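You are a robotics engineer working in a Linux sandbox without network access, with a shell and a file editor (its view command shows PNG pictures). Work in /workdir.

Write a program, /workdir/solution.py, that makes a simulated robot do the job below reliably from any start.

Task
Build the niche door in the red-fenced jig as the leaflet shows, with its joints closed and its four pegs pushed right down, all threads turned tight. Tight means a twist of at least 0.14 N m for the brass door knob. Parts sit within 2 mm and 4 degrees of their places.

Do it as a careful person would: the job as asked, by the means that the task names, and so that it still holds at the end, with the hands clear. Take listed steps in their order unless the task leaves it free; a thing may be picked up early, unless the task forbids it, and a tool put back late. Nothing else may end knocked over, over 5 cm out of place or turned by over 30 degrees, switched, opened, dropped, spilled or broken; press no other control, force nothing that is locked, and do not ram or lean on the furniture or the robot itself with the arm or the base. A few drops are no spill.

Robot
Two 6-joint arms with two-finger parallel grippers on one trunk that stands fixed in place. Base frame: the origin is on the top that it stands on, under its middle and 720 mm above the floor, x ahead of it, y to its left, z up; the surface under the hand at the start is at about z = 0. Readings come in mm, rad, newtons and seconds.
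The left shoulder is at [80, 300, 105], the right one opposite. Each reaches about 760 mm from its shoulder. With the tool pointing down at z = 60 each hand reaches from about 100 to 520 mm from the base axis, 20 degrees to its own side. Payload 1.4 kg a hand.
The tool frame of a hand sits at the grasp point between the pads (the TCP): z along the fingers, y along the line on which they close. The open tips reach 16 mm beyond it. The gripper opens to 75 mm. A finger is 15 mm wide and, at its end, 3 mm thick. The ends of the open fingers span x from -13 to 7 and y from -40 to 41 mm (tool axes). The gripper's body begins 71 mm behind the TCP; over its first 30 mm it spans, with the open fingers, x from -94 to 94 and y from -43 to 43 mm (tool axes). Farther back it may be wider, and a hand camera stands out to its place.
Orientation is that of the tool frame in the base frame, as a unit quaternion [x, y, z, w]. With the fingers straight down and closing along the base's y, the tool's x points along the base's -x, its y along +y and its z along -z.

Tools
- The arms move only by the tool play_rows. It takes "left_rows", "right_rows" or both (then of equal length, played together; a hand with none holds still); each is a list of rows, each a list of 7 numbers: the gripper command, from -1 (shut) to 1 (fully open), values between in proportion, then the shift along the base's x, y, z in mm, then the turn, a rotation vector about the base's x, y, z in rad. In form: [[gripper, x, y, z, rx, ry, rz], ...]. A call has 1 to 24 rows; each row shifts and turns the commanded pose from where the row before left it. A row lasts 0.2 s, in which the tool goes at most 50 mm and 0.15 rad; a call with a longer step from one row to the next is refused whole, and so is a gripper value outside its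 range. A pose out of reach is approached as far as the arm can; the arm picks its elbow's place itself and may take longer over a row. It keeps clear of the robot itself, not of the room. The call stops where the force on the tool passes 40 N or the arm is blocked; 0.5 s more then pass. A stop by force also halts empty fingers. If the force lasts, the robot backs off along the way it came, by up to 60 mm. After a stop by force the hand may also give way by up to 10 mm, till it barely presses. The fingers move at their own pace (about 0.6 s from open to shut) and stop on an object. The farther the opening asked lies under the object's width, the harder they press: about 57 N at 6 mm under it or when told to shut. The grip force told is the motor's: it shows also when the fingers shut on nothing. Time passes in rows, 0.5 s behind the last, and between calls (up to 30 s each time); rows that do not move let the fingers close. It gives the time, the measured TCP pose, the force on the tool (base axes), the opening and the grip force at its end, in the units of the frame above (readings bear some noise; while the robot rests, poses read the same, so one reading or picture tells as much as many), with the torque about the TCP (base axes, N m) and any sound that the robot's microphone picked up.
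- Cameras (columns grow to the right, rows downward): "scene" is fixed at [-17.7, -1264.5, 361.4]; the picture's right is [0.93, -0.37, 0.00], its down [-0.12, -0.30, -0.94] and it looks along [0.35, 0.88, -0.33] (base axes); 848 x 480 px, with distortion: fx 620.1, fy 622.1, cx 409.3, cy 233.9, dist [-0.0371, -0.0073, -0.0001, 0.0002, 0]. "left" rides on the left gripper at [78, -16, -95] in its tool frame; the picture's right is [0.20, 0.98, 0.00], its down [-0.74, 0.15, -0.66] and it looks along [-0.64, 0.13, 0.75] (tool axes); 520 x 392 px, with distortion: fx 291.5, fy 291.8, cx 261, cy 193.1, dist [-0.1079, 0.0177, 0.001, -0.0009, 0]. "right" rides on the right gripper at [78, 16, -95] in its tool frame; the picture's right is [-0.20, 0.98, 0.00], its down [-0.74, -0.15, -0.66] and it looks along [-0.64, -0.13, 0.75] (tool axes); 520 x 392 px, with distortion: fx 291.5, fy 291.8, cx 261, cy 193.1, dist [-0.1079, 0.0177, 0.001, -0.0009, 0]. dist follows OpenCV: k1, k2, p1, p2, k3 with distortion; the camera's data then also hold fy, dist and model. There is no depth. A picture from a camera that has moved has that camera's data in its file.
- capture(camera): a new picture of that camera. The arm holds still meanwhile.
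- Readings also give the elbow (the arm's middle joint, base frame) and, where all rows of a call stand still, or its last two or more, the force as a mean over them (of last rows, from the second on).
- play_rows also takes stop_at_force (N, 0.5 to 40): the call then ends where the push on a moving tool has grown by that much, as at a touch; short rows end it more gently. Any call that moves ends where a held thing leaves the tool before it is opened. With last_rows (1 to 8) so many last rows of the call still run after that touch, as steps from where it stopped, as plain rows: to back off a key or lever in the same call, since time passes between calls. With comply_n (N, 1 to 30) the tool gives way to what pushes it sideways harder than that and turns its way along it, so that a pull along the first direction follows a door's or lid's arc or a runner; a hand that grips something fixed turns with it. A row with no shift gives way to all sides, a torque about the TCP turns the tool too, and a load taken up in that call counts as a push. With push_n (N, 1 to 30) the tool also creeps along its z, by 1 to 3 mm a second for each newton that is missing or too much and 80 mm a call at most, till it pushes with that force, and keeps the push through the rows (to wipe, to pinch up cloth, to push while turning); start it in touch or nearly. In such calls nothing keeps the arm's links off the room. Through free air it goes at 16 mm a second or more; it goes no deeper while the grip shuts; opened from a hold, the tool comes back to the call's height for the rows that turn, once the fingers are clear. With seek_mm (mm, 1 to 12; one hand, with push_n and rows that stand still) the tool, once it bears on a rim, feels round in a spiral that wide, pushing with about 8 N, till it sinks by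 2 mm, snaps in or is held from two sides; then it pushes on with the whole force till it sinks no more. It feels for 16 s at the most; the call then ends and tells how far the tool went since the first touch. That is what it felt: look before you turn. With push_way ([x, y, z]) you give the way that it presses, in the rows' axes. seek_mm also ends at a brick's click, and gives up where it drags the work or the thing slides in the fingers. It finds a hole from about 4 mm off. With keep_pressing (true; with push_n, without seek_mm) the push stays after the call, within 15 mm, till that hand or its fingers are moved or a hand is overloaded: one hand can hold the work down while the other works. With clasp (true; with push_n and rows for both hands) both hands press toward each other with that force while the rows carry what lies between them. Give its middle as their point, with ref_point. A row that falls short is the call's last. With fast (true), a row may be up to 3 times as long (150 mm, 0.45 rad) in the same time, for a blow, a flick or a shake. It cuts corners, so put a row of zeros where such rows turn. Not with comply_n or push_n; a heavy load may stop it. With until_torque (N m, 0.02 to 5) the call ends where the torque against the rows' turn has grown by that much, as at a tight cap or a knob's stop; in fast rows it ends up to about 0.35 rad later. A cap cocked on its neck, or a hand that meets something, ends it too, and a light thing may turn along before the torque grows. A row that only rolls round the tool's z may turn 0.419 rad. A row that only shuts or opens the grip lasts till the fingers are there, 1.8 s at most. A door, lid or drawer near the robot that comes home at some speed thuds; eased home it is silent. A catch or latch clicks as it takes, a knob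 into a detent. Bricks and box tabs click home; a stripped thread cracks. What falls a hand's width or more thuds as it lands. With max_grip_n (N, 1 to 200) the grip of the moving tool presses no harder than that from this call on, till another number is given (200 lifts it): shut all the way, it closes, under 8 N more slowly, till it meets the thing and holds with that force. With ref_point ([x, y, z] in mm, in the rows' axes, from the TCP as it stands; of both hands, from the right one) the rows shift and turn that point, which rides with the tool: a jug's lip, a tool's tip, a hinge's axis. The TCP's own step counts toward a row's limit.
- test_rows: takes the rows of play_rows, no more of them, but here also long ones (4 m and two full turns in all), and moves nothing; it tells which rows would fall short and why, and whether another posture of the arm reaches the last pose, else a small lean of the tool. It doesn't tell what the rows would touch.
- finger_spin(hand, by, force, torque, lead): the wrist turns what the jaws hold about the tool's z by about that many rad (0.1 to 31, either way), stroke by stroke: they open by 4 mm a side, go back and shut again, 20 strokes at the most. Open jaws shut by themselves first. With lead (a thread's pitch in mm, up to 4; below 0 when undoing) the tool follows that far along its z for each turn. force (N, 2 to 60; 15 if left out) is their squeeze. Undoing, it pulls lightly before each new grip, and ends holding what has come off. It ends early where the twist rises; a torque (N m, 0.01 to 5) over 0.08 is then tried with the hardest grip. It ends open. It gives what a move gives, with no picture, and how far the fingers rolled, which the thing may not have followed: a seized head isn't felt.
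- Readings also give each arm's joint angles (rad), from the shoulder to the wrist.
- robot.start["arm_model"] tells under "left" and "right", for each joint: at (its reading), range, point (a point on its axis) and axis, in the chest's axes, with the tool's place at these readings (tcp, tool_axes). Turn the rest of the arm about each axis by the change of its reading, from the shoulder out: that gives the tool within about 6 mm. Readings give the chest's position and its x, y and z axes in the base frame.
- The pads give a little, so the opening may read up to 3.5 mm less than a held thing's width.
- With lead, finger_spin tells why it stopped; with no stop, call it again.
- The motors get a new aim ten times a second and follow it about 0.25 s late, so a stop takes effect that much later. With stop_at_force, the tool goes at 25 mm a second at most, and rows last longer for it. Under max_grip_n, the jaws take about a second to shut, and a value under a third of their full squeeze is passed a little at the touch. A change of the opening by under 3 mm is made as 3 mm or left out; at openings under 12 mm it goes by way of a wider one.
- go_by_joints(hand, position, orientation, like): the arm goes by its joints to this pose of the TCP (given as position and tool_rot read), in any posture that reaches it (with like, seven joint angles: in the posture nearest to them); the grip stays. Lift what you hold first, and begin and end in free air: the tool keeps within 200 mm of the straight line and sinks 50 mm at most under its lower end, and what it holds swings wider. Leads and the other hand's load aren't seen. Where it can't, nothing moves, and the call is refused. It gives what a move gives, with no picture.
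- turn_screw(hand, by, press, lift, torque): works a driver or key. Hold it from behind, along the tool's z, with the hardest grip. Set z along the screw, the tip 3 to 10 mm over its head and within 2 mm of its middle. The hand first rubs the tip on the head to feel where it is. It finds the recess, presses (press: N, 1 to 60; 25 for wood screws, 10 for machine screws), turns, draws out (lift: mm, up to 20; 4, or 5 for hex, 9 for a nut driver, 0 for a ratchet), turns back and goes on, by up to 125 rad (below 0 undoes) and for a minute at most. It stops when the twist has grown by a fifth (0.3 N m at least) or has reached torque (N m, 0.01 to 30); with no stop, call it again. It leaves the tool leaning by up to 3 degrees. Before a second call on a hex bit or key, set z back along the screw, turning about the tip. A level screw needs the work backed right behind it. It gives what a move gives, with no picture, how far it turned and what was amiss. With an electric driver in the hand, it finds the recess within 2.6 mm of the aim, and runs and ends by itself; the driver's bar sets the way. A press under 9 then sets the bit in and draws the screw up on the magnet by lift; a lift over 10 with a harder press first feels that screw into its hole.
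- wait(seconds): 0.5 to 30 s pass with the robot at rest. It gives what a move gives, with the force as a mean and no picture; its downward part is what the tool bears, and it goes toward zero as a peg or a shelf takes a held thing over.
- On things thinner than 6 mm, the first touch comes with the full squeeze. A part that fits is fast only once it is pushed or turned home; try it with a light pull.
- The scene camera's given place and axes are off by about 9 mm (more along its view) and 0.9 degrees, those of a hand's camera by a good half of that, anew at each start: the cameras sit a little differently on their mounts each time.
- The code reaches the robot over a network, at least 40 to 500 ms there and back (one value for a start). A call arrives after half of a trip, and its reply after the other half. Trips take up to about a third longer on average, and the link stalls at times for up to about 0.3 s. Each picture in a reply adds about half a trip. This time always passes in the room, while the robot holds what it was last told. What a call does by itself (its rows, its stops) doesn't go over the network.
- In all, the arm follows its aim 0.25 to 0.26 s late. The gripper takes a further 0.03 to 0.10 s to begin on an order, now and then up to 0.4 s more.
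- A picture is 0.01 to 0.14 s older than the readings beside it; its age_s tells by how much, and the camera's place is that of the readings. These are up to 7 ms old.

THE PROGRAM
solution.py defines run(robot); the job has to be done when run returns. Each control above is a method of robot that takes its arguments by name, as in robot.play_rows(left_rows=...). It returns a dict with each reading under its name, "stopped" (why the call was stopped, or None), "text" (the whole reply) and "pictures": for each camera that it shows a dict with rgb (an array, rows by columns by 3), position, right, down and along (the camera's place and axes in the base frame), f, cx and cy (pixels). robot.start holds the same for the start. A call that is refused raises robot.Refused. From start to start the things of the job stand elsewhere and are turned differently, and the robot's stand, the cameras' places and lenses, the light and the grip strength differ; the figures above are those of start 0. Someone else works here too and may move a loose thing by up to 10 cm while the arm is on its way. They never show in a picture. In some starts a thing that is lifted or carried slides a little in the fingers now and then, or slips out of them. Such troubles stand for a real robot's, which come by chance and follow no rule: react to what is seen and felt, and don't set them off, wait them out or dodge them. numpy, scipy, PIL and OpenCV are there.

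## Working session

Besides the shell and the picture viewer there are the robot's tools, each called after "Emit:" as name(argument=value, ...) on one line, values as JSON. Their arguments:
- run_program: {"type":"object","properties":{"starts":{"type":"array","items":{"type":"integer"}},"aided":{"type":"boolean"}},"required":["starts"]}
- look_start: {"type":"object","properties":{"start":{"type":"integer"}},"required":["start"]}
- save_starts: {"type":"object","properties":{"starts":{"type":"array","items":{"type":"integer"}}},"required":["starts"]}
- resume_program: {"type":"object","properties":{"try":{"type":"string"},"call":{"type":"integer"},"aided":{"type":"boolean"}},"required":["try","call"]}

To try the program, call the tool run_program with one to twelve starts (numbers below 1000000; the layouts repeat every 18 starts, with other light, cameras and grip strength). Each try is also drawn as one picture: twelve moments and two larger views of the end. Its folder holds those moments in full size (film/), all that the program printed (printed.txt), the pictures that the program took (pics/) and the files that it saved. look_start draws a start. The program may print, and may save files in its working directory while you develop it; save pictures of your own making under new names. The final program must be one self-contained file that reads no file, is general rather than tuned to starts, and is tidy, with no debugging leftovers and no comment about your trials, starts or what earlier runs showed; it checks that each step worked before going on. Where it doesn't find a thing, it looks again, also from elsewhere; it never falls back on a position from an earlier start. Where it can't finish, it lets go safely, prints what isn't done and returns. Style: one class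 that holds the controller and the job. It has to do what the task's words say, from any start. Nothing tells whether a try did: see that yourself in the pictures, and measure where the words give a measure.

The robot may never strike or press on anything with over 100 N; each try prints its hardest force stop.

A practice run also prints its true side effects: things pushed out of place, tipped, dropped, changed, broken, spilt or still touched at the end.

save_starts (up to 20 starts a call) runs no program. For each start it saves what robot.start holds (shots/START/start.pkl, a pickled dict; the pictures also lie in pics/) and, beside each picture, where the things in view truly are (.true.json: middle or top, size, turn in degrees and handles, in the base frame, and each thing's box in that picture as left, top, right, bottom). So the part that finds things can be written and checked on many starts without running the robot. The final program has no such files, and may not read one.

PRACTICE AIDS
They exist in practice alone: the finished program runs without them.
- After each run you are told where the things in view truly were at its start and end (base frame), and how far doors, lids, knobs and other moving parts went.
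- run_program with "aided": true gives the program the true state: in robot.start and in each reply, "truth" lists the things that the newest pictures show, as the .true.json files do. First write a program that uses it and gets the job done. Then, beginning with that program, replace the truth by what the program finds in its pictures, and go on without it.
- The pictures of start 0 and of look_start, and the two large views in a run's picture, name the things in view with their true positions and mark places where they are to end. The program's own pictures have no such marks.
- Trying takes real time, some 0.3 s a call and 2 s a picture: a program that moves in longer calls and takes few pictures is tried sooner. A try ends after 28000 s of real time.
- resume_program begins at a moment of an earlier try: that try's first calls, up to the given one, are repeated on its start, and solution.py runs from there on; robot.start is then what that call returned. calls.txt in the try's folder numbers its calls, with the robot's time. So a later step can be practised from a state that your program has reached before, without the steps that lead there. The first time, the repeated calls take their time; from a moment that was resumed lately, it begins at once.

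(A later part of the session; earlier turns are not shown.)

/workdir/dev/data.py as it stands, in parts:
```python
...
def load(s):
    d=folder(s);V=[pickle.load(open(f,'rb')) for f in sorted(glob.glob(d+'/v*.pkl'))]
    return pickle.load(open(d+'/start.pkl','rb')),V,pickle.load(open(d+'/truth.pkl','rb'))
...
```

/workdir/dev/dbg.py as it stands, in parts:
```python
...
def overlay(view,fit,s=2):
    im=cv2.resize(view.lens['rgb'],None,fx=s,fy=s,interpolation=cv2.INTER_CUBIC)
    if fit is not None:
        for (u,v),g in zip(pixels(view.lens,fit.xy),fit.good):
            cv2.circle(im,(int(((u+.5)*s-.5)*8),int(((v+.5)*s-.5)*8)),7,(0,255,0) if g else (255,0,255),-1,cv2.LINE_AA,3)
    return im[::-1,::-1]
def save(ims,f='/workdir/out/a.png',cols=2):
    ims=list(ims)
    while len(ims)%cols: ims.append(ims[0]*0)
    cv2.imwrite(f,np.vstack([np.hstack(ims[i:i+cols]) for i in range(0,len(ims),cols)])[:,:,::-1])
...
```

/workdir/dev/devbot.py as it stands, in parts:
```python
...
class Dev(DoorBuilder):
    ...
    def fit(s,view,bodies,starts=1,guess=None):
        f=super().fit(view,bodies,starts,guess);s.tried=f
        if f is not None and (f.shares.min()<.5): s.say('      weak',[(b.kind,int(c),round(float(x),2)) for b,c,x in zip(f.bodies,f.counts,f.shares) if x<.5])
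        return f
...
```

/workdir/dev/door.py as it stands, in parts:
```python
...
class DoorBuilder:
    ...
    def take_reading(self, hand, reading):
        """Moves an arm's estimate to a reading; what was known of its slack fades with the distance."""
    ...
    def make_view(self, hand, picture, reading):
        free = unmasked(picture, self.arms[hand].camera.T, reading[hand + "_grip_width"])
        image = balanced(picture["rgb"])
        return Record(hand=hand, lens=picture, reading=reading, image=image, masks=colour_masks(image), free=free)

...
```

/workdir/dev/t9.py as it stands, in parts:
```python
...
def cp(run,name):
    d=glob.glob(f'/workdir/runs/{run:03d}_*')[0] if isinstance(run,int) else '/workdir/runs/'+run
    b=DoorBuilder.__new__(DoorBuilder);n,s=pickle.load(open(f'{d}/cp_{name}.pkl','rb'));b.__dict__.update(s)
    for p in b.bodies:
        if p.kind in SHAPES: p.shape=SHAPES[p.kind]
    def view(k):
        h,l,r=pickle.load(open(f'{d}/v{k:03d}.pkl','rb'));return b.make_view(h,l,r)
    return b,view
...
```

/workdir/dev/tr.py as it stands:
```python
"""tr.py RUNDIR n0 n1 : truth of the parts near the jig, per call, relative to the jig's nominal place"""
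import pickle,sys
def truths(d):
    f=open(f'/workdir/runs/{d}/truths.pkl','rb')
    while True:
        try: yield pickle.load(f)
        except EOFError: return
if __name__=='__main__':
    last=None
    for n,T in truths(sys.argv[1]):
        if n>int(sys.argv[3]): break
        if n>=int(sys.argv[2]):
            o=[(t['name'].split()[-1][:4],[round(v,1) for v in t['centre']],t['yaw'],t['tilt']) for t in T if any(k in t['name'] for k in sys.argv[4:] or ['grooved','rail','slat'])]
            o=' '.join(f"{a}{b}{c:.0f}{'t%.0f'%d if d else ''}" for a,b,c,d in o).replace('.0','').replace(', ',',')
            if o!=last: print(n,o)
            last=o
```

```bash
cd /workdir; sed -n 1,90p dev/p2_shapes.py; cat dev/entries.py; python dev/entries.py runs/025_start* runs/027_start2 runs/027_start17 2>&1 | cut -c1-250
```

```text
# ---------------------------------------------------------------- solid models

TABLE, PLATE, FENCE, PINE, OAK, WALNUT, BRASS, HOLE, STEEL, PAPER, GROOVE = range(11)
COLOURS = np.array([(105, 126, 147), (82, 85, 88), (175, 65, 50), (230, 200, 145), (205, 155, 92), (125, 75, 50),
                    (125, 92, 25), (70, 52, 30), (170, 170, 170), (240, 238, 230), (120, 88, 50)], float)
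PLATE_TOP, RACK_TOP, RACK_DEPTH = 12.0, 17.7, 11.7


def box(x, y, z):
    return np.stack(combinations(x, y, z), 1).astype(float)


def lathe(profile, x=0.0, y=0.0, sides=16):
    angles = np.arange(sides) * 2 * np.pi / sides
    return np.array([(x + r * np.cos(a), y + r * np.sin(a), z) for r, z in profile for a in angles])


def holes(x, y, z, radius=5.1):
    return [(lathe([(radius, z - 0.5), (radius, z + 0.02)], side * x, y, 12), HOLE) for side in (-1, 1)]


def make_shape(solids, gap=3.0):
    """A model from convex solids (corners, material), with sample points along all of their edges."""
    pieces, samples = [], []
    for corners, material in solids:
        hull = ConvexHull(corners)
        faces = hull.equations
        distinct = [i for i in range(len(faces)) if not (faces[:i, :3] @ faces[i, :3] > 1 - 1e-7).any()]
        centre = (corners.min(0) + corners.max(0)) / 2
        pieces.append(Record(corners=corners, faces=faces[distinct], material=material, centre=centre,
                             radius=size(corners - centre).max()))
        for i, neighbours in enumerate(hull.neighbors):
            for k, j in enumerate(neighbours):
                a, b = corners[np.delete(hull.simplices[i], k)]
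                if j > i and faces[i, :3] @ faces[j, :3] < 1 - 1e-7 and size(b - a) > 0.8:
                    count = max(1, int(size(b - a) / gap))
                    samples += [(a + (b - a) * t, unit(b - a), faces[i, :3], faces[j, :3])
                                for t in (np.arange(count) + 0.5) / count]
    samples = np.array(samples)
    buried = [(samples[:, 0] @ piece.faces[:, :3].T + piece.faces[:, 3]).max(1) < -0.01 for piece in pieces]
    points, tangents, face_a, face_b = np.swapaxes(samples[~np.any(buried, axis=0)], 0, 1)
    return Record(solids=pieces, points=points, tangents=tangents, face_a=face_a, face_b=face_b)


def jig_shape():
    outline = [(126.1, 23.7), (141.9, 23.7), (141.9, -157.4), (131.1, -157.4), (126.1, -142.4)]
    fences = [np.array([(side * x, y, z) for x, y in outline for z in (PLATE_TOP, 18.6)]) for side in (-1, 1)]
    fences.append(box((-141.9, 141.9), (22.75, 44), (PLATE_TOP, 18.6)))
    plates = [box((-144.5, 144.5), (-286.4, 51.7), (0, PLATE_TOP)), box((82, 118), (87.3, 278.8), (0, RACK_TOP))]
    return make_shape([(c, PLATE) for c in plates] + [(c, FENCE) for c in fences], 4.0)


def stile_shape(studded):
    solids = [(box((-125, 125), (-22.5, 22.5), (0, 19)), PINE)] + holes(103, 6.5, 19)
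    if studded:
        solids += [(box(side * np.array([87.7, 119.3]), (22, 22.52), (5.7, 13.3)), GROOVE) for side in (-1, 1)]
        return make_shape(solids + [(lathe([(3, 19), (3, 30)], sides=10), STEEL)])
    return make_shape(solids + [(box((-119.3, 119.3), (22, 22.52), (5.7, 13.3)), GROOVE)])


def rail_shape():
    return make_shape([(box((-75.2, 75.2), (-22.5, 22.5), (0, 19)), PINE),
                       (box((-107, 107), (-16.6, 14.6), (6, 13)), PINE),
                       (box((-75.1, 75.1), (22, 22.52), (5.7, 13.3)), GROOVE)] + holes(91.3, -1, 13, 5.25))


def slat_shape():
    body = np.vstack([box((-79.7, 79.7), (-27.5, 22.1), (0, 14.5)), box((-79.7, 79.7), (-26, 20.6), (16,))])
    tongue = np.vstack([box((-85.5, 85.5), (-21.5, 25.4), (6, 13)), box((-85.5, 85.5), (27.4,), (8, 11))])
    beads = [(box((-79, 79), (y - 0.55, y + 0.55), (15.5, 16.02)), WALNUT) for y in (9.0, 15.15)]
    return make_shape([(body, OAK), (tongue, OAK), (box((-79.6, 79.6), (-27.52, -27), (0, 13.3)), GROOVE)] + beads)


def leaflet_shape():
    """The leaning board, in slices so that it also serves as an obstacle; its foot runs along y."""
    slices = [box((0, 3), (-210, 210), (low, low + 26)) for low in np.arange(10) * 26]
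    return make_shape([(corners + corners[:, 2:] * [0.578, 0, 0] + 5.1 * UP, PAPER) for corners in slices], 8.0)


SHAPES = {
    "jig": jig_shape(), "grooved stile": stile_shape(False), "studded stile": stile_shape(True),
    "rail": rail_shape(), "slat": slat_shape(), "leaflet": leaflet_shape(),
    "peg": make_shape([(lathe([(3.7, 0), (5, 1.3), (5, 34.7), (3.7, 36)]), WALNUT)], 2.0),
    "knob": make_shape([(lathe([(10, 0), (10, 1.2), (6, 5)], sides=24), BRASS), (lathe([(6, 4), (6, 10)]), BRASS),
                        (lathe([(6, 9), (15, 17.7), (15, 24), (12, 26.3), (7, 27.6), (2, 28)], sides=24), BRASS)], 2.0),
}

# Cross-sections of a finger: (x, z) of its back and of its front edge, and its thickness.
FINGER_SECTIONS = [((-8.5, 12), (6.5, 16), 2), ((-18, 0), (7, 0), 4.5), ((-29, -15), (7.4, -15), 6.9),
                   ((-56, -52), (8, -52), 22), ((-61, -68), (7, -68), 23.5)]
import re,sys,glob
for d in sorted(sum([glob.glob(f'/workdir/runs/{int(a):03d}_*') for a in sys.argv[1:]],[])):
    L=open(d+'/log.txt').read();o=[]
    for seg in re.split(r'\nplan ',L)[1:]:
        if not seg.startswith(('slat','stud')) or 'left at' not in seg: continue
        h=re.search(r'hold \w+.*?\[(.*?)\]',seg);n=len(re.findall(r'lean \[.*?\] \[ ?-?1\.  0\. -2\.\]',seg));y=re.search(r'left at \[(.*?)\]',seg).group(1).split()[1]
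        o.append(f"{seg[:2]}{seg.split('] ')[1][0]} r{h.group(1).split()[3] if h else '-'} n{n} y{y}")
    print(d[14:],' | '.join(o))
Traceback (most recent call last):
  File "/workdir/dev/entries.py", line 2, in <module>
    for d in sorted(sum([glob.glob(f'/workdir/runs/{int(a):03d}_*') for a in sys.argv[1:]],[])):
                                                    ~~~^^^
ValueError: invalid literal for int() with base 10: 'runs/025_start1'
```

```bash
cd /workdir; python dev/entries.py 23 24 25 27 | cut -c1-250; python dev/lt.py 027_start2 150 300 | grep -v "look\|weak" | awk '/^#/{t=$0; sub(/.*F\[/,"F[",t); printf "%s %s ", $1, t; next} {print "| " $0}' | grep "lean\|left\|push" | cut -c1-200 | sed -n 1,75p
```

```text
023_start0 slr r1.8 n2 y-21.4 | slr r1.6 n1 y-21.2 | slr r-0.6 n1 y-20.6 | str r0.1 n2 y-13.6
024_start0 
025_start1 slr r2. n3 y-20.3 | slr r1.6 n4 y-24. | slr r1.2 n1 y-21.1 | str r0.2 n1 y-13.7
025_start2 sll r1.4 n1 y-20.8 | sll r1.5 n1 y-21. | sll r1.1 n1 y-19.4
025_start3 slr r1.9 n8 y-155.8 | slr r- n8 y-18.1 | slr r1.7 n1 y-22.6 | slr r1.3 n2 y-22.6 | str r0.1 n1 y-14.1
025_start4 sll r1.3 n5 y-23. | sll r1.1 n8 y-104. | sll r- n3 y-15.2 | sll r1.2 n1 y-23.3 | str r0.1 n1 y-14.8
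027_start1 
027_start12 sll r0.2 n1 y-136.9
027_start17 slr r0.3 n1 y-20.8 | slr r0.3 n1 y-82.3
027_start2 sll r0.3 n5 y-20.3 | sll r0.2 n1 y-23.8 | sll r0.3 n1 y-21.4 | str r-0. n2 y-15.6
#150 F[-0.9 -0.2 -1.8] w54.2  T: rail[236,135,22]-90 rail[443,135,22]91 slat[311,326,8]-82 slat[339,22,28]-90t1 slat[241,635,8]47 stil[339,233,22]-90 #151 F[-2.1 1.3 -1.1] w54.2  T: slat[341,21,30]-90
#160 F[0.4 -1.8 1.6] w55.0 #161 F[3.2 -2. 2.9] w55.0  T: slat[338,22,20]-88 | lean [0. -163.2 0.] [-1. 0. -2.] 3.0 [-1.4 -164.1 0.8 -0.4 0.3 2.4]
#162 F[1.5 -2.1 2.] w55.0  T: slat[337,25,20]-87 | lean [0. -160.1 0.] [-1.4 1.5 -2.] 3.0 [-2.9 -160.5 0.1 -0.1 0.3 2.8]
#163 F[1.1 -2.9 1.9] w55.0  T: slat[338,28,20]-87 | lean [0. -156.5 0.] [-1.4 1.5 -2.] 3.0 [-3. -157.7 0.2 -0.1 0.5 3.]
#164 F[2.3 -2.8 1.9] w55.0  T: slat[338,30,20]-87 | lean [0. -153.7 0.] [-1.4 1.5 -2.] 3.0 [-2.8 -155.2 -0.1 -0.3 0.6 3.]
#165 F[1.7 -1.4 2.3] w55.0  T: slat[338,33,20]-87 | lean [0. -151.2 0.] [-1.4 1.5 -2.] 3.0 [-3.1 -152.6 -0.1 -0.3 0.7 3.1]
#166 F[-0.5 -0.6 1.3] w55.0  T: slat[338,36,20]-87 | lean [0. -148.6 0.] [-1.4 1.5 -2.] 3.0 [-3. -149.9 -0.3 -0.2 0.6 3.2]
#167 F[1.9 -2.9 1.5] w55.0  T: rail[236,136,22]-90 slat[338,38,20]-87 | lean [0. -145.9 0.] [-1.4 1.5 -2.] 3.0 [-3. -147.6 -0.2 -0.4 0.5 3.2]
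#168 F[1.7 -2.8 1.6] w55.0  T: slat[338,38,20]-87t1 | lean [0. -143.6 0.] [-1.4 1.5 -2.] 3.0 [-2.8 -147.4 -0. -0.8 0.4 3.3]
#169 F[-1.5 -2.2 1.2] w55.0  T: slat[338,39,20]-86t1 | lean [0. -143.4 0.] [-1.4 2.5 -2.] 3.0 [-2.6 -145.5 -0.4 -0.9 0.6 3.9]
#170 F[0.7 -2.9 1.3] w55.0 | lean [0. -141.5 0.] [-1.4 1.5 -2.] 3.0 [-2.5 -145.7 0. -1.3 0.7 4.]
#171 F[0. -3.1 0.2] w55.0  T: slat[338,40,20]-85t1 | lean [0. -141.7 0.] [-1.4 2.5 -2.] 3.0 [-2.5 -145. -0.2 -0.9 0.7 4.1]
#172 F[-2.2 -1.3 0.5] w55.0  T: rail[238,135,22]-89 slat[341,39,20]-86 | lean [0. -141.2 0.] [2. 1.5 -2.] 1.0 [2.2 -145.6 -0.8 -1.2 -0.1 3.3]
#173 F[-0.3 -4.7 0.5] w55.0 | lean [0. -141.6 0.] [2. 2.5 -2.] 1.0 [2.3 -145.4 -0.6 -1.1 -0.2 3.2]
#174 F[-1. 0.5 0.] w55.0  T: rail[239,135,22]-89 slat[343,29,20]-91 | lean [0. -163.2 0.] [1. 0. -2.] -3.0 [2. -159.2 -2.1 0.6 -0.4 -2.]
#175 F[0. -1.9 1.9] w55.0  T: slat[343,32,20]-92 | lean [0. -155.2 0.] [1.4 1.5 -2.] -3.0 [4.1 -154.2 -2. 0.2 -0.6 -2.6]
#176 F[1.2 -3. 1.5] w55.0  T: slat[343,36,20]-93 | lean [0. -150.2 0.] [1.4 1.5 -2.] -3.0 [4.1 -149.4 -1.5 -0.1 -0.7 -2.6]
#177 F[-0.7 -0.7 -0.5] w55.0  T: slat[343,37,20]-93t1 | lean [0. -145.4 0.] [1.4 1.5 -2.] -3.0 [3.1 -148.1 -2. -0.7 -0.6 -2.9]
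#178 F[-0.5 -2.9 1.] w55.0  T: slat[342,38,20]-94t1 | lean [0. -144.1 0.] [1.4 2.5 -2.] -3.0 [2.5 -146.4 -1.9 -0.7 -0.9 -3.7]
#179 F[0.4 -2.7 0.7] w55.0  T: slat[342,39,20]-94t1 | lean [0. -142.4 0.] [1.4 1.5 -2.] -3.0 [3. -146.7 -1.7 -1.1 -0.8 -3.7]
#180 F[-2.5 -2.6 -0.8] w55.0 | lean [0. -142.7 0.] [1.4 2.5 -2.] -3.0 [2.3 -145.4 -2. -0.8 -0.6 -4.1]
#181 F[2.4 -4. 1.] w55.0  T: rail[237,135,22]-90 rail[440,135,22]89 slat[338,39,20]-94t1 | lean [0. -141.4 0.] [-2. 1.5 -2.] -1.0 [-2.8 -146.6 -1.6 -1.3 0.5 -2.9]
#182 F[2.6 -4.3 0.4] w55.0  T: rail[236,135,22]-90 slat[337,39,20]-94 | lean [0. -142.6 0.] [-2. 2.5 -2.] -1.0 [-3.9 -146.2 -1.7 -1.1 0.5 -2.9]
#183 F[0.8 1.2 0.7] w55.0  T: slat[337,30,21]-88t1 | lean [0. -163.2 0.] [-1. 0. -2.] 3.0 [-4.2 -159.4 -1.4 0.3 1.2 2.7]
#184 F[-0.1 -1. 0.7] w55.0  T: slat[337,31,20]-88t1 | lean [0. -155.4 0.] [-1.8 1.5 -2.] 3.0 [-3.9 -155.2 -1.7 -0. 0.9 3.1]
#185 F[1.5 -2.3 1.1] w55.0  T: slat[337,33,20]-88 | lean [0. -151.2 0.] [-1.8 1.5 -2.] 3.0 [-3.4 -153.1 -1.6 -0.2 1.1 3.1]
#186 F[0.6 -1.9 2.3] w55.0  T: slat[337,35,20]-87 | lean [0. -149.1 0.] [-1.8 1.5 -2.] 3.0 [-3.4 -150.9 -1.5 -0.2 1.1 3.1]
#187 F[1.5 -1.9 1.2] w55.0  T: slat[337,36,20]-87 | lean [0. -146.9 0.] [-1.8 1.5 -2.] 3.0 [-3.6 -149.5 -1.8 -0.3 0.8 3.1]
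#188 F[1.1 -2.2 -0.1] w55.0  T: rail[236,136,22]-90 slat[338,38,20]-87 | lean [0. -145.5 0.] [-1.8 2.5 -2.] 3.0 [-3.1 -147.6 -2.2 -0.3 0.9 3.2]
#189 F[0.2 -1.2 -0.3] w55.0 | lean [0. -143.6 0.] [-1.8 1.5 -2.] 3.0 [-3.3 -147.8 -2. -0.6 0.8 3.3]
#190 F[0.6 -2.7 1.] w55.0  T: slat[338,39,20]-86 | lean [0. -143.8 0.] [-1.8 2.5 -2.] 3.0 [-3.1 -146.8 -2. -0.4 0.5 3.6]
#191 F[-2. -1.5 -0.7] w55.0  T: rail[239,135,22]-89 rail[442,135,22]91 slat[342,38,20]-86 | lean [0. -142.8 0.] [2.5 1.5 -2.] 1.0 [3.4 -146.9 -2.3 -0.9 -0.3 2.9]
#192 F[-2.5 -1.4 0.4] w55.0  T: rail[443,135,22]91 slat[343,38,20]-86 | lean [0. -142.9 0.] [2.5 2.5 -2.] 1.0 [3.3 -146.4 -2.5 -0.8 -0.4 2.8]
#193 F[1.7 0.6 0.2] w55.0  T: rail[239,132,22]-88 rail[443,133,22]91 slat[342,32,21]-92t1 | lean [0. -163.2 0.] [1. 0. -2.] -3.0 [1.7 -157.3 -1.4 0.9 0. -1.9]
#194 F[-0.3 -1.4 1.6] w55.0  T: slat[343,32,20]-93 | lean [0. -153.3 0.] [1.8 1.5 -2.] -3.0 [4. -153.9 -2.1 -0.3 -0.5 -2.6]
#195 F[0.4 -1.2 2.3] w55.0  T: rail[443,134,22]91 slat[343,35,20]-93 | lean [0. -149.9 0.] [1.8 1.5 -2.] -3.0 [3.8 -150.6 -2.2 -0.3 -1. -2.8]
#196 F[-0.4 -2.3 1.] w55.0  T: rail[443,135,22]91 slat[343,37,20]-93 | lean [0. -146.6 0.] [1.8 1.5 -2.] -3.0 [3.8 -148.7 -2.3 -0.6 -1. -3.1]
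#197 F[-0.7 -2.7 0.1] w55.0  T: rail[239,132,22]-89 slat[343,38,20]-94 | lean [0. -144.7 0.] [1.8 1.5 -2.] -3.0 [3.5 -147.7 -2.4 -0.7 -1. -3.4]
#198 F[-0.7 -4.1 0.9] w55.0  T: slat[342,38,20]-94 | lean [0. -143.7 0.] [1.8 2.5 -2.] -3.0 [3. -146.3 -2.2 -0.7 -0.6 -3.7]
#199 F[0.9 -2.2 -0.8] w55.0  T: rail[236,132,22]-90 rail[440,135,22]89 slat[337,39,20]-94 | lean [0. -142.3 0.] [-2.5 1.5 -2.] -1.0 [-3.6 -146.8 -2.2 -1.3 0.8 -3.]
#200 F[-0.5 -2.2 -0.1] w55.0 | lean [0. -142.8 0.] [-2.5 2.5 -2.] -1.0 [-3.6 -146.3 -2.5 -1.1 0.7 -3.]
#201 F[-0.8 1.4 1.1] w55.0  T: rail[236,131,22]-90 slat[338,31,21]-88t1 | lean [0. -163.2 0.] [-1. 0. -2.] 3.0 [-3.5 -158.1 -1.5 0.2 0.7 2.5]
#202 F[0.7 -0.5 -0.7] w55.0  T: slat[337,32,20]-88 | lean [0. -154.1 0.] [-2.1 1.5 -2.] 3.0 [-4.1 -154.4 -1.7 -0.2 0.9 2.8]
#203 F[1.7 -2.6 0.9] w55.0  T: rail[236,132,22]-90 slat[337,33,20]-88 | lean [0. -150.4 0.] [-2.1 1.5 -2.] 3.0 [-3.9 -153.1 -1.8 -0.4 0.9 3.]
#204 F[2.9 -3.3 1.6] w55.0  T: rail[236,135,22]-90 slat[338,37,20]-87 | lean [0. -149.1 0.] [-2.1 2.5 -2.] 3.0 [-3.8 -148.8 -1.7 -0.1 0.9 3.2]
#205 F[2.4 -3.4 1.2] w55.0  T: rail[236,136,22]-90 slat[338,38,20]-87 | lean [0. -144.8 0.] [-2.1 1.5 -2.] 3.0 [-3.7 -148.3 -1.8 -0.7 0.8 3.3]
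#206 F[2.3 -3.7 0.5] w55.0  T: slat[338,38,20]-86 | lean [0. -144.3 0.] [-2.1 2.5 -2.] 3.0 [-3.3 -147.2 -1.9 -0.8 0.7 3.4]
#207 F[-2.1 -0.8 0.1] w55.0  T: rail[238,135,22]-89 rail[443,135,22]91 slat[343,41,20]-88 | lean [0. -143.2 0.] [3. 1.5 -2.] 1.0 [4. -144.4 -2.7 -0.7 -0.4 1.7]
#208 F[-2.5 -1.7 0.4] w55.0  T: slat[342,42,20]-88 | lean [0. -141.2 0.] [3. 1.5 -2.] 1.0 [4. -143.9 -2.5 -0.8 -0.5 1.4]
#209 F[-2.4 -1.9 0.3] w55.0  T: slat[342,46,20]-89 | lean [0. -141.2 0.] [3. 2.5 -2.] 1.0 [4.1 -139.3 -2.2 0. -0.4 1.2]
#210 F[-0.6 -1.3 0.2] w55.0  T: rail[238,135,22]-90 slat[340,64,20]-90 | lean [0. -123.3 0.] [0. 1.5 -2.] 0.0 [0.6 -121.8 -2.2 0.2 0.6 0.3]
#211 F[0.3 -1.9 0.9] w55.0  T: rail[236,136,22]-90 slat[339,82,20]-90 | lean [0. -105.8 0.] [0. 1.5 -2.] 0.0 [-0.7 -104. -2.3 0.2 0.7 0.3]
#212 F[-0.2 -1.6 0.8] w55.0  T: slat[339,99,20]-90 | lean [0. -88. 0.] [0. 1.5 -2.] 0.0 [-1. -86.8 -2.7 -0.1 1. 0.3]
#213 F[3.7 -1.4 -0.4] w55.0  T: slat[339,116,20]-90 | lean [0. -70.8 0.] [0. 1.5 -2.] 0.0 [-1.5 -69.6 -2.7 -0. 0.7 0.3]
#214 F[0.5 -1. 2.1] w55.0  T: slat[339,133,20]-90 | lean [0. -53.6 0.] [0. 1.5 -2.] 0.0 [-1.3 -53. -2.8 -0.2 0.7 0.3]
#215 F[-0.5 -0.7 0.6] w55.0  T: slat[339,152,20]-90 | lean [0. -37. 0.] [0. 1.5 -2.] 0.0 [-1.4 -34. -2.6 -0. 0.8 0.4]
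#216 F[1.5 -1.1 0.8] w55.0  T: slat[339,167,20]-90 | lean [0. -20. 0.] [0. 1.5 -2.] 0.0 [-1.4 -19. -2.8 -0.1 0.6 0.4]
#217 F[-0.9 0.6 -1.5] w55.0 | lean [-1.4 -19. -0.] [0 0 0] 0.0 [-2.1 -20.6 -2.3 -0.3 0.4 0.1]
#218 F[-0.5 0.6 -0.4] w61.6 #219 F[-0.4 0.5 -1.] w61.6 | left at [-0.3 -20.3 0. -0.1 0. 0.2]
#221 F[-1.1 1.3 -0.6] w42.9 #223 F[-0.8 0.7 5.6] w18.7 #224 F[1.9 -1.3 13.3] w0.0  T: slat[339,163,20]-92 | lean [0. -11.9 0.] [0. 1.5 0.] 0.0 [0.5 -18.7 10.1 -1.4 -0.8 0.1]
#225 F[0.1 -3.4 12.5] w0.0 | lean [0. -2.7 0.] [0. 1.5 0.] 0.0 [0.8 -17.6 10. -3.5 -0.3 0.1]
#226 F[-1.4 -3.5 12.6] w0.0 | lean [0. -1.6 0.] [0 4 0] 0.0 [0.2 -16.6 10.2 -3.5 -0.4 0.3]
#227 F[2. -5.7 12.7] w0.0  T: slat[339,187,20]-91 | lean [0. -0.6 0.] [0 10 0] 0.0 [-1. 6.3 10.4 1.3 -0.2 0.5]
#228 F[0.4 3.1 13.8] w0.0  T: slat[339,187,20]-91t1 | lean [0 -6 0] [0 0 0] 0.0 [-0.1 0.5 9.9 0.9 -0.5 0.1]
#229 F[-1.1 0.3 -0.5] w0.0  T: slat[339,187,20]-91 | pushed to [0.2 -0.6 0. 0. 0. -0.7]
| plan slat [235.58 643.5 -42.49] left cost 0.9 goal 0 rest None take [-0. 0. 18.8 0. -0. 0.] 0.0 s
| plan slat [230.34 638.45 137.59] left cost 0.7 goal 0 rest None take [-0. 0. 18.8 0. -0. 0.] 0.0 s
#254 F[-2.3 2.1 -1.4] w54.2  T: slat[339,24,27]-90t1 #255 F[-1. 0.6 -0.8] w54.2  T: slat[342,21,28]-90t1 #256 F[0.5 0.4 -1.1] w54.2  T: slat[340,22,28]-90t1 #258 F[-0.9 -0.1 -1.3] w54.2  T: slat[340,2
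#262 F[0.6 0.3 2.7] w55.0  T: slat[340,22,20]-90 #263 F[1. -1.6 2.7] w55.0  T: slat[338,21,20]-88 | lean [0. -113.2 0.] [-1. 0. -2.] 3.0 [-2.5 -115.7 0.1 0.2 0.4 2.2]
#264 F[1.5 -1.2 2.2] w55.0  T: slat[337,23,20]-88 | lean [0. -111.7 0.] [-1.4 1.5 -2.] 3.0 [-2.8 -113. 0.1 0. 0.6 2.6]
#265 F[1.3 -2. 3.5] w55.0  T: rail[236,135,22]-90 slat[337,24,20]-87 | lean [0. -109. 0.] [-1.4 1.5 -2.] 3.0 [-2.5 -111. -0.5 -0.1 0.5 2.6]
#266 F[2.1 -3. 2.4] w55.0 | lean [0. -107. 0.] [-1.4 1.5 -2.] 3.0 [-2.7 -110.9 -0.3 -0.3 0.2 2.7]
#267 F[0.4 -0.2 1.2] w55.0  T: rail[236,136,22]-90 slat[337,29,20]-87 | lean [0. -106.9 0.] [-1.4 2.5 -2.] 3.0 [-3.4 -106.3 -0.6 0.7 0.3 2.6]
#268 F[3.4 -3. 1.7] w55.0  T: slat[338,30,20]-87 | lean [0. -102.3 0.] [-1.4 1.5 -2.] 3.0 [-3.1 -105.9 -0.1 -0.1 0.6 2.7]
#269 F[0.7 -0.6 0.4] w55.0  T: slat[338,36,20]-87t1 | lean [0. -101.9 0.] [-1.4 2.5 -2.] 3.0 [-3.3 -99.6 -0.5 0.9 0.6 2.7]
```

```bash
cd /workdir; grep -n "checkpoint\|^search\|^found" runs/027_start2/log.txt | tail -22 | tr '\n' ';' | cut -c1-900; echo; awk '/checkpoint peg1 /,0' runs/027_start2/log.txt | grep -B9 "^search rail" | grep -v "^#[0-9]* t" | cut -c1-260 | sed "s/[' ]\+/ /g"
```

```text
259:checkpoint slat1 call 138;427:checkpoint slat2 call 232;433:search slat [236. 644.   0.];444:found [230. 638.   0.   0.  -0. 138.];536:checkpoint slat3 call 298;541:search slat [306. 330.  -1.];555:found [ 306.  329.   -0.    0.    0. -171.];562:search slat [306. 329.  -0.];576:found [ 306.  329.   -0.    0.    0. -171.];583:search slat [306. 329.  -0.];597:found [305. 332.  -0.  -0.   0.  10.];675:checkpoint studdedstile call 379;770:search rail [439. 143.  12.];792:found [439. 143.  12.  -0.  -0.  91.];794:checkpoint peg1 call 459;849:search rail [439. 144.  12.];871:found [439. 144.  12.  -0.  -0.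  91.];873:checkpoint peg2 call 516;930:checkpoint peg3 call 558;990:checkpoint peg4 call 605;1051:checkpoint knob call 654;1267:checkpoint end call 851;

 weak [( rail , 71, 0.35)]
#496 look l dtool [ 0.36 -0.13 -0.06 -0.03 0.12 0.1 ] [( jig , 254, 0.96), ( groo , 109, 1.0), ( stud , 200, 0.93), ( knob , 35, 0.77), ( leaf , 83, 0.99), ( rail , 28, 1.0), ( slat , 69, 0.99), ( slat , 69, 0.99), ( slat , 46, 0.98), ( peg , 19, 0.95), ( pe
 weak [( rail , 60, 0.15)]
#501 look r dtool [ 0.51 -0.33 0.16 0.06 -0.05 0.05] [( jig , 286, 0.83), ( groo , 156, 0.98), ( stud , 185, 0.96), ( leaf , 71, 0.99), ( rail , 76, 1.0), ( slat , 69, 1.0), ( slat , 28, 1.0), ( slat , 69, 0.97), ( peg , 35, 0.97), ( peg , 27, 0.96)]
search rail [439. 144. 12.]
```

```bash
cd /workdir; export OMP_NUM_THREADS=1 OPENBLAS_NUM_THREADS=1; cat dev/t9.py; cat > dev/t19.py <<'E'
from data import *
from t9 import cp
b=cp('027_start2','peg1');b=b[0] if isinstance(b,tuple) else b
ims=[]
for f in sorted(glob.glob('/workdir/runs/027_start2/v???.pkl')):
    n=int(f[-7:-4])
    if 430<n<447:
        v=b.make_view(*pickle.load(open(f,'rb')));b.take_reading(v.hand,v.reading);F=b.fit(v,[b.jig]+b.rails,3)
        if F: print(n,F.counts,F.shares);ims.append(overlay(v,F,1.5))
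save(ims[-4:])
E
cd dev; python t19.py
```

```text
from devbot import *
import glob
def cp(run,name):
    d=glob.glob(f'/workdir/runs/{run:03d}_*')[0] if isinstance(run,int) else '/workdir/runs/'+run
    b=DoorBuilder.__new__(DoorBuilder);n,s=pickle.load(open(f'{d}/cp_{name}.pkl','rb'));b.__dict__.update(s)
    for p in b.bodies:
        if p.kind in SHAPES: p.shape=SHAPES[p.kind]
    def view(k):
        h,l,r=pickle.load(open(f'{d}/v{k:03d}.pkl','rb'));return b.make_view(h,l,r)
    return b,view
if __name__=='__main__':
    b,view=cp(23,'peg1');ims=[]
    for k,box_ in((379,(200,100,330,230)),(250,(230,260,360,350))):
        v=view(k);im=v.lens['rgb'].copy();x0,y0,x1,y1=box_
        big=cv2.resize(np.clip((im[y0:y1,x0:x1]/255.)**.7*255,0,255).astype(np.uint8),(780,780*(y1-y0)//(x1-x0)),interpolation=cv2.INTER_CUBIC);m=cv2.resize(v.free[y0:y1,x0:x1],big.shape[1::-1],interpolation=cv2.INTER_NEAREST)
        big[cv2.Canny((m*255).astype(np.uint8),50,100)>0]=(255,255,0);ims.append(np.pad(big,((0,780-len(big)),(0,0),(0,0))))
    save(ims)
437 [66 50 17] [0.7  0.98 1.  ]
439 [249  48  29] [0.96 0.98 1.  ]
444 [288  98  78] [0.93 0.22 1.  ]
446 [242 115   9] [0.97 0.15 1.  ]
```

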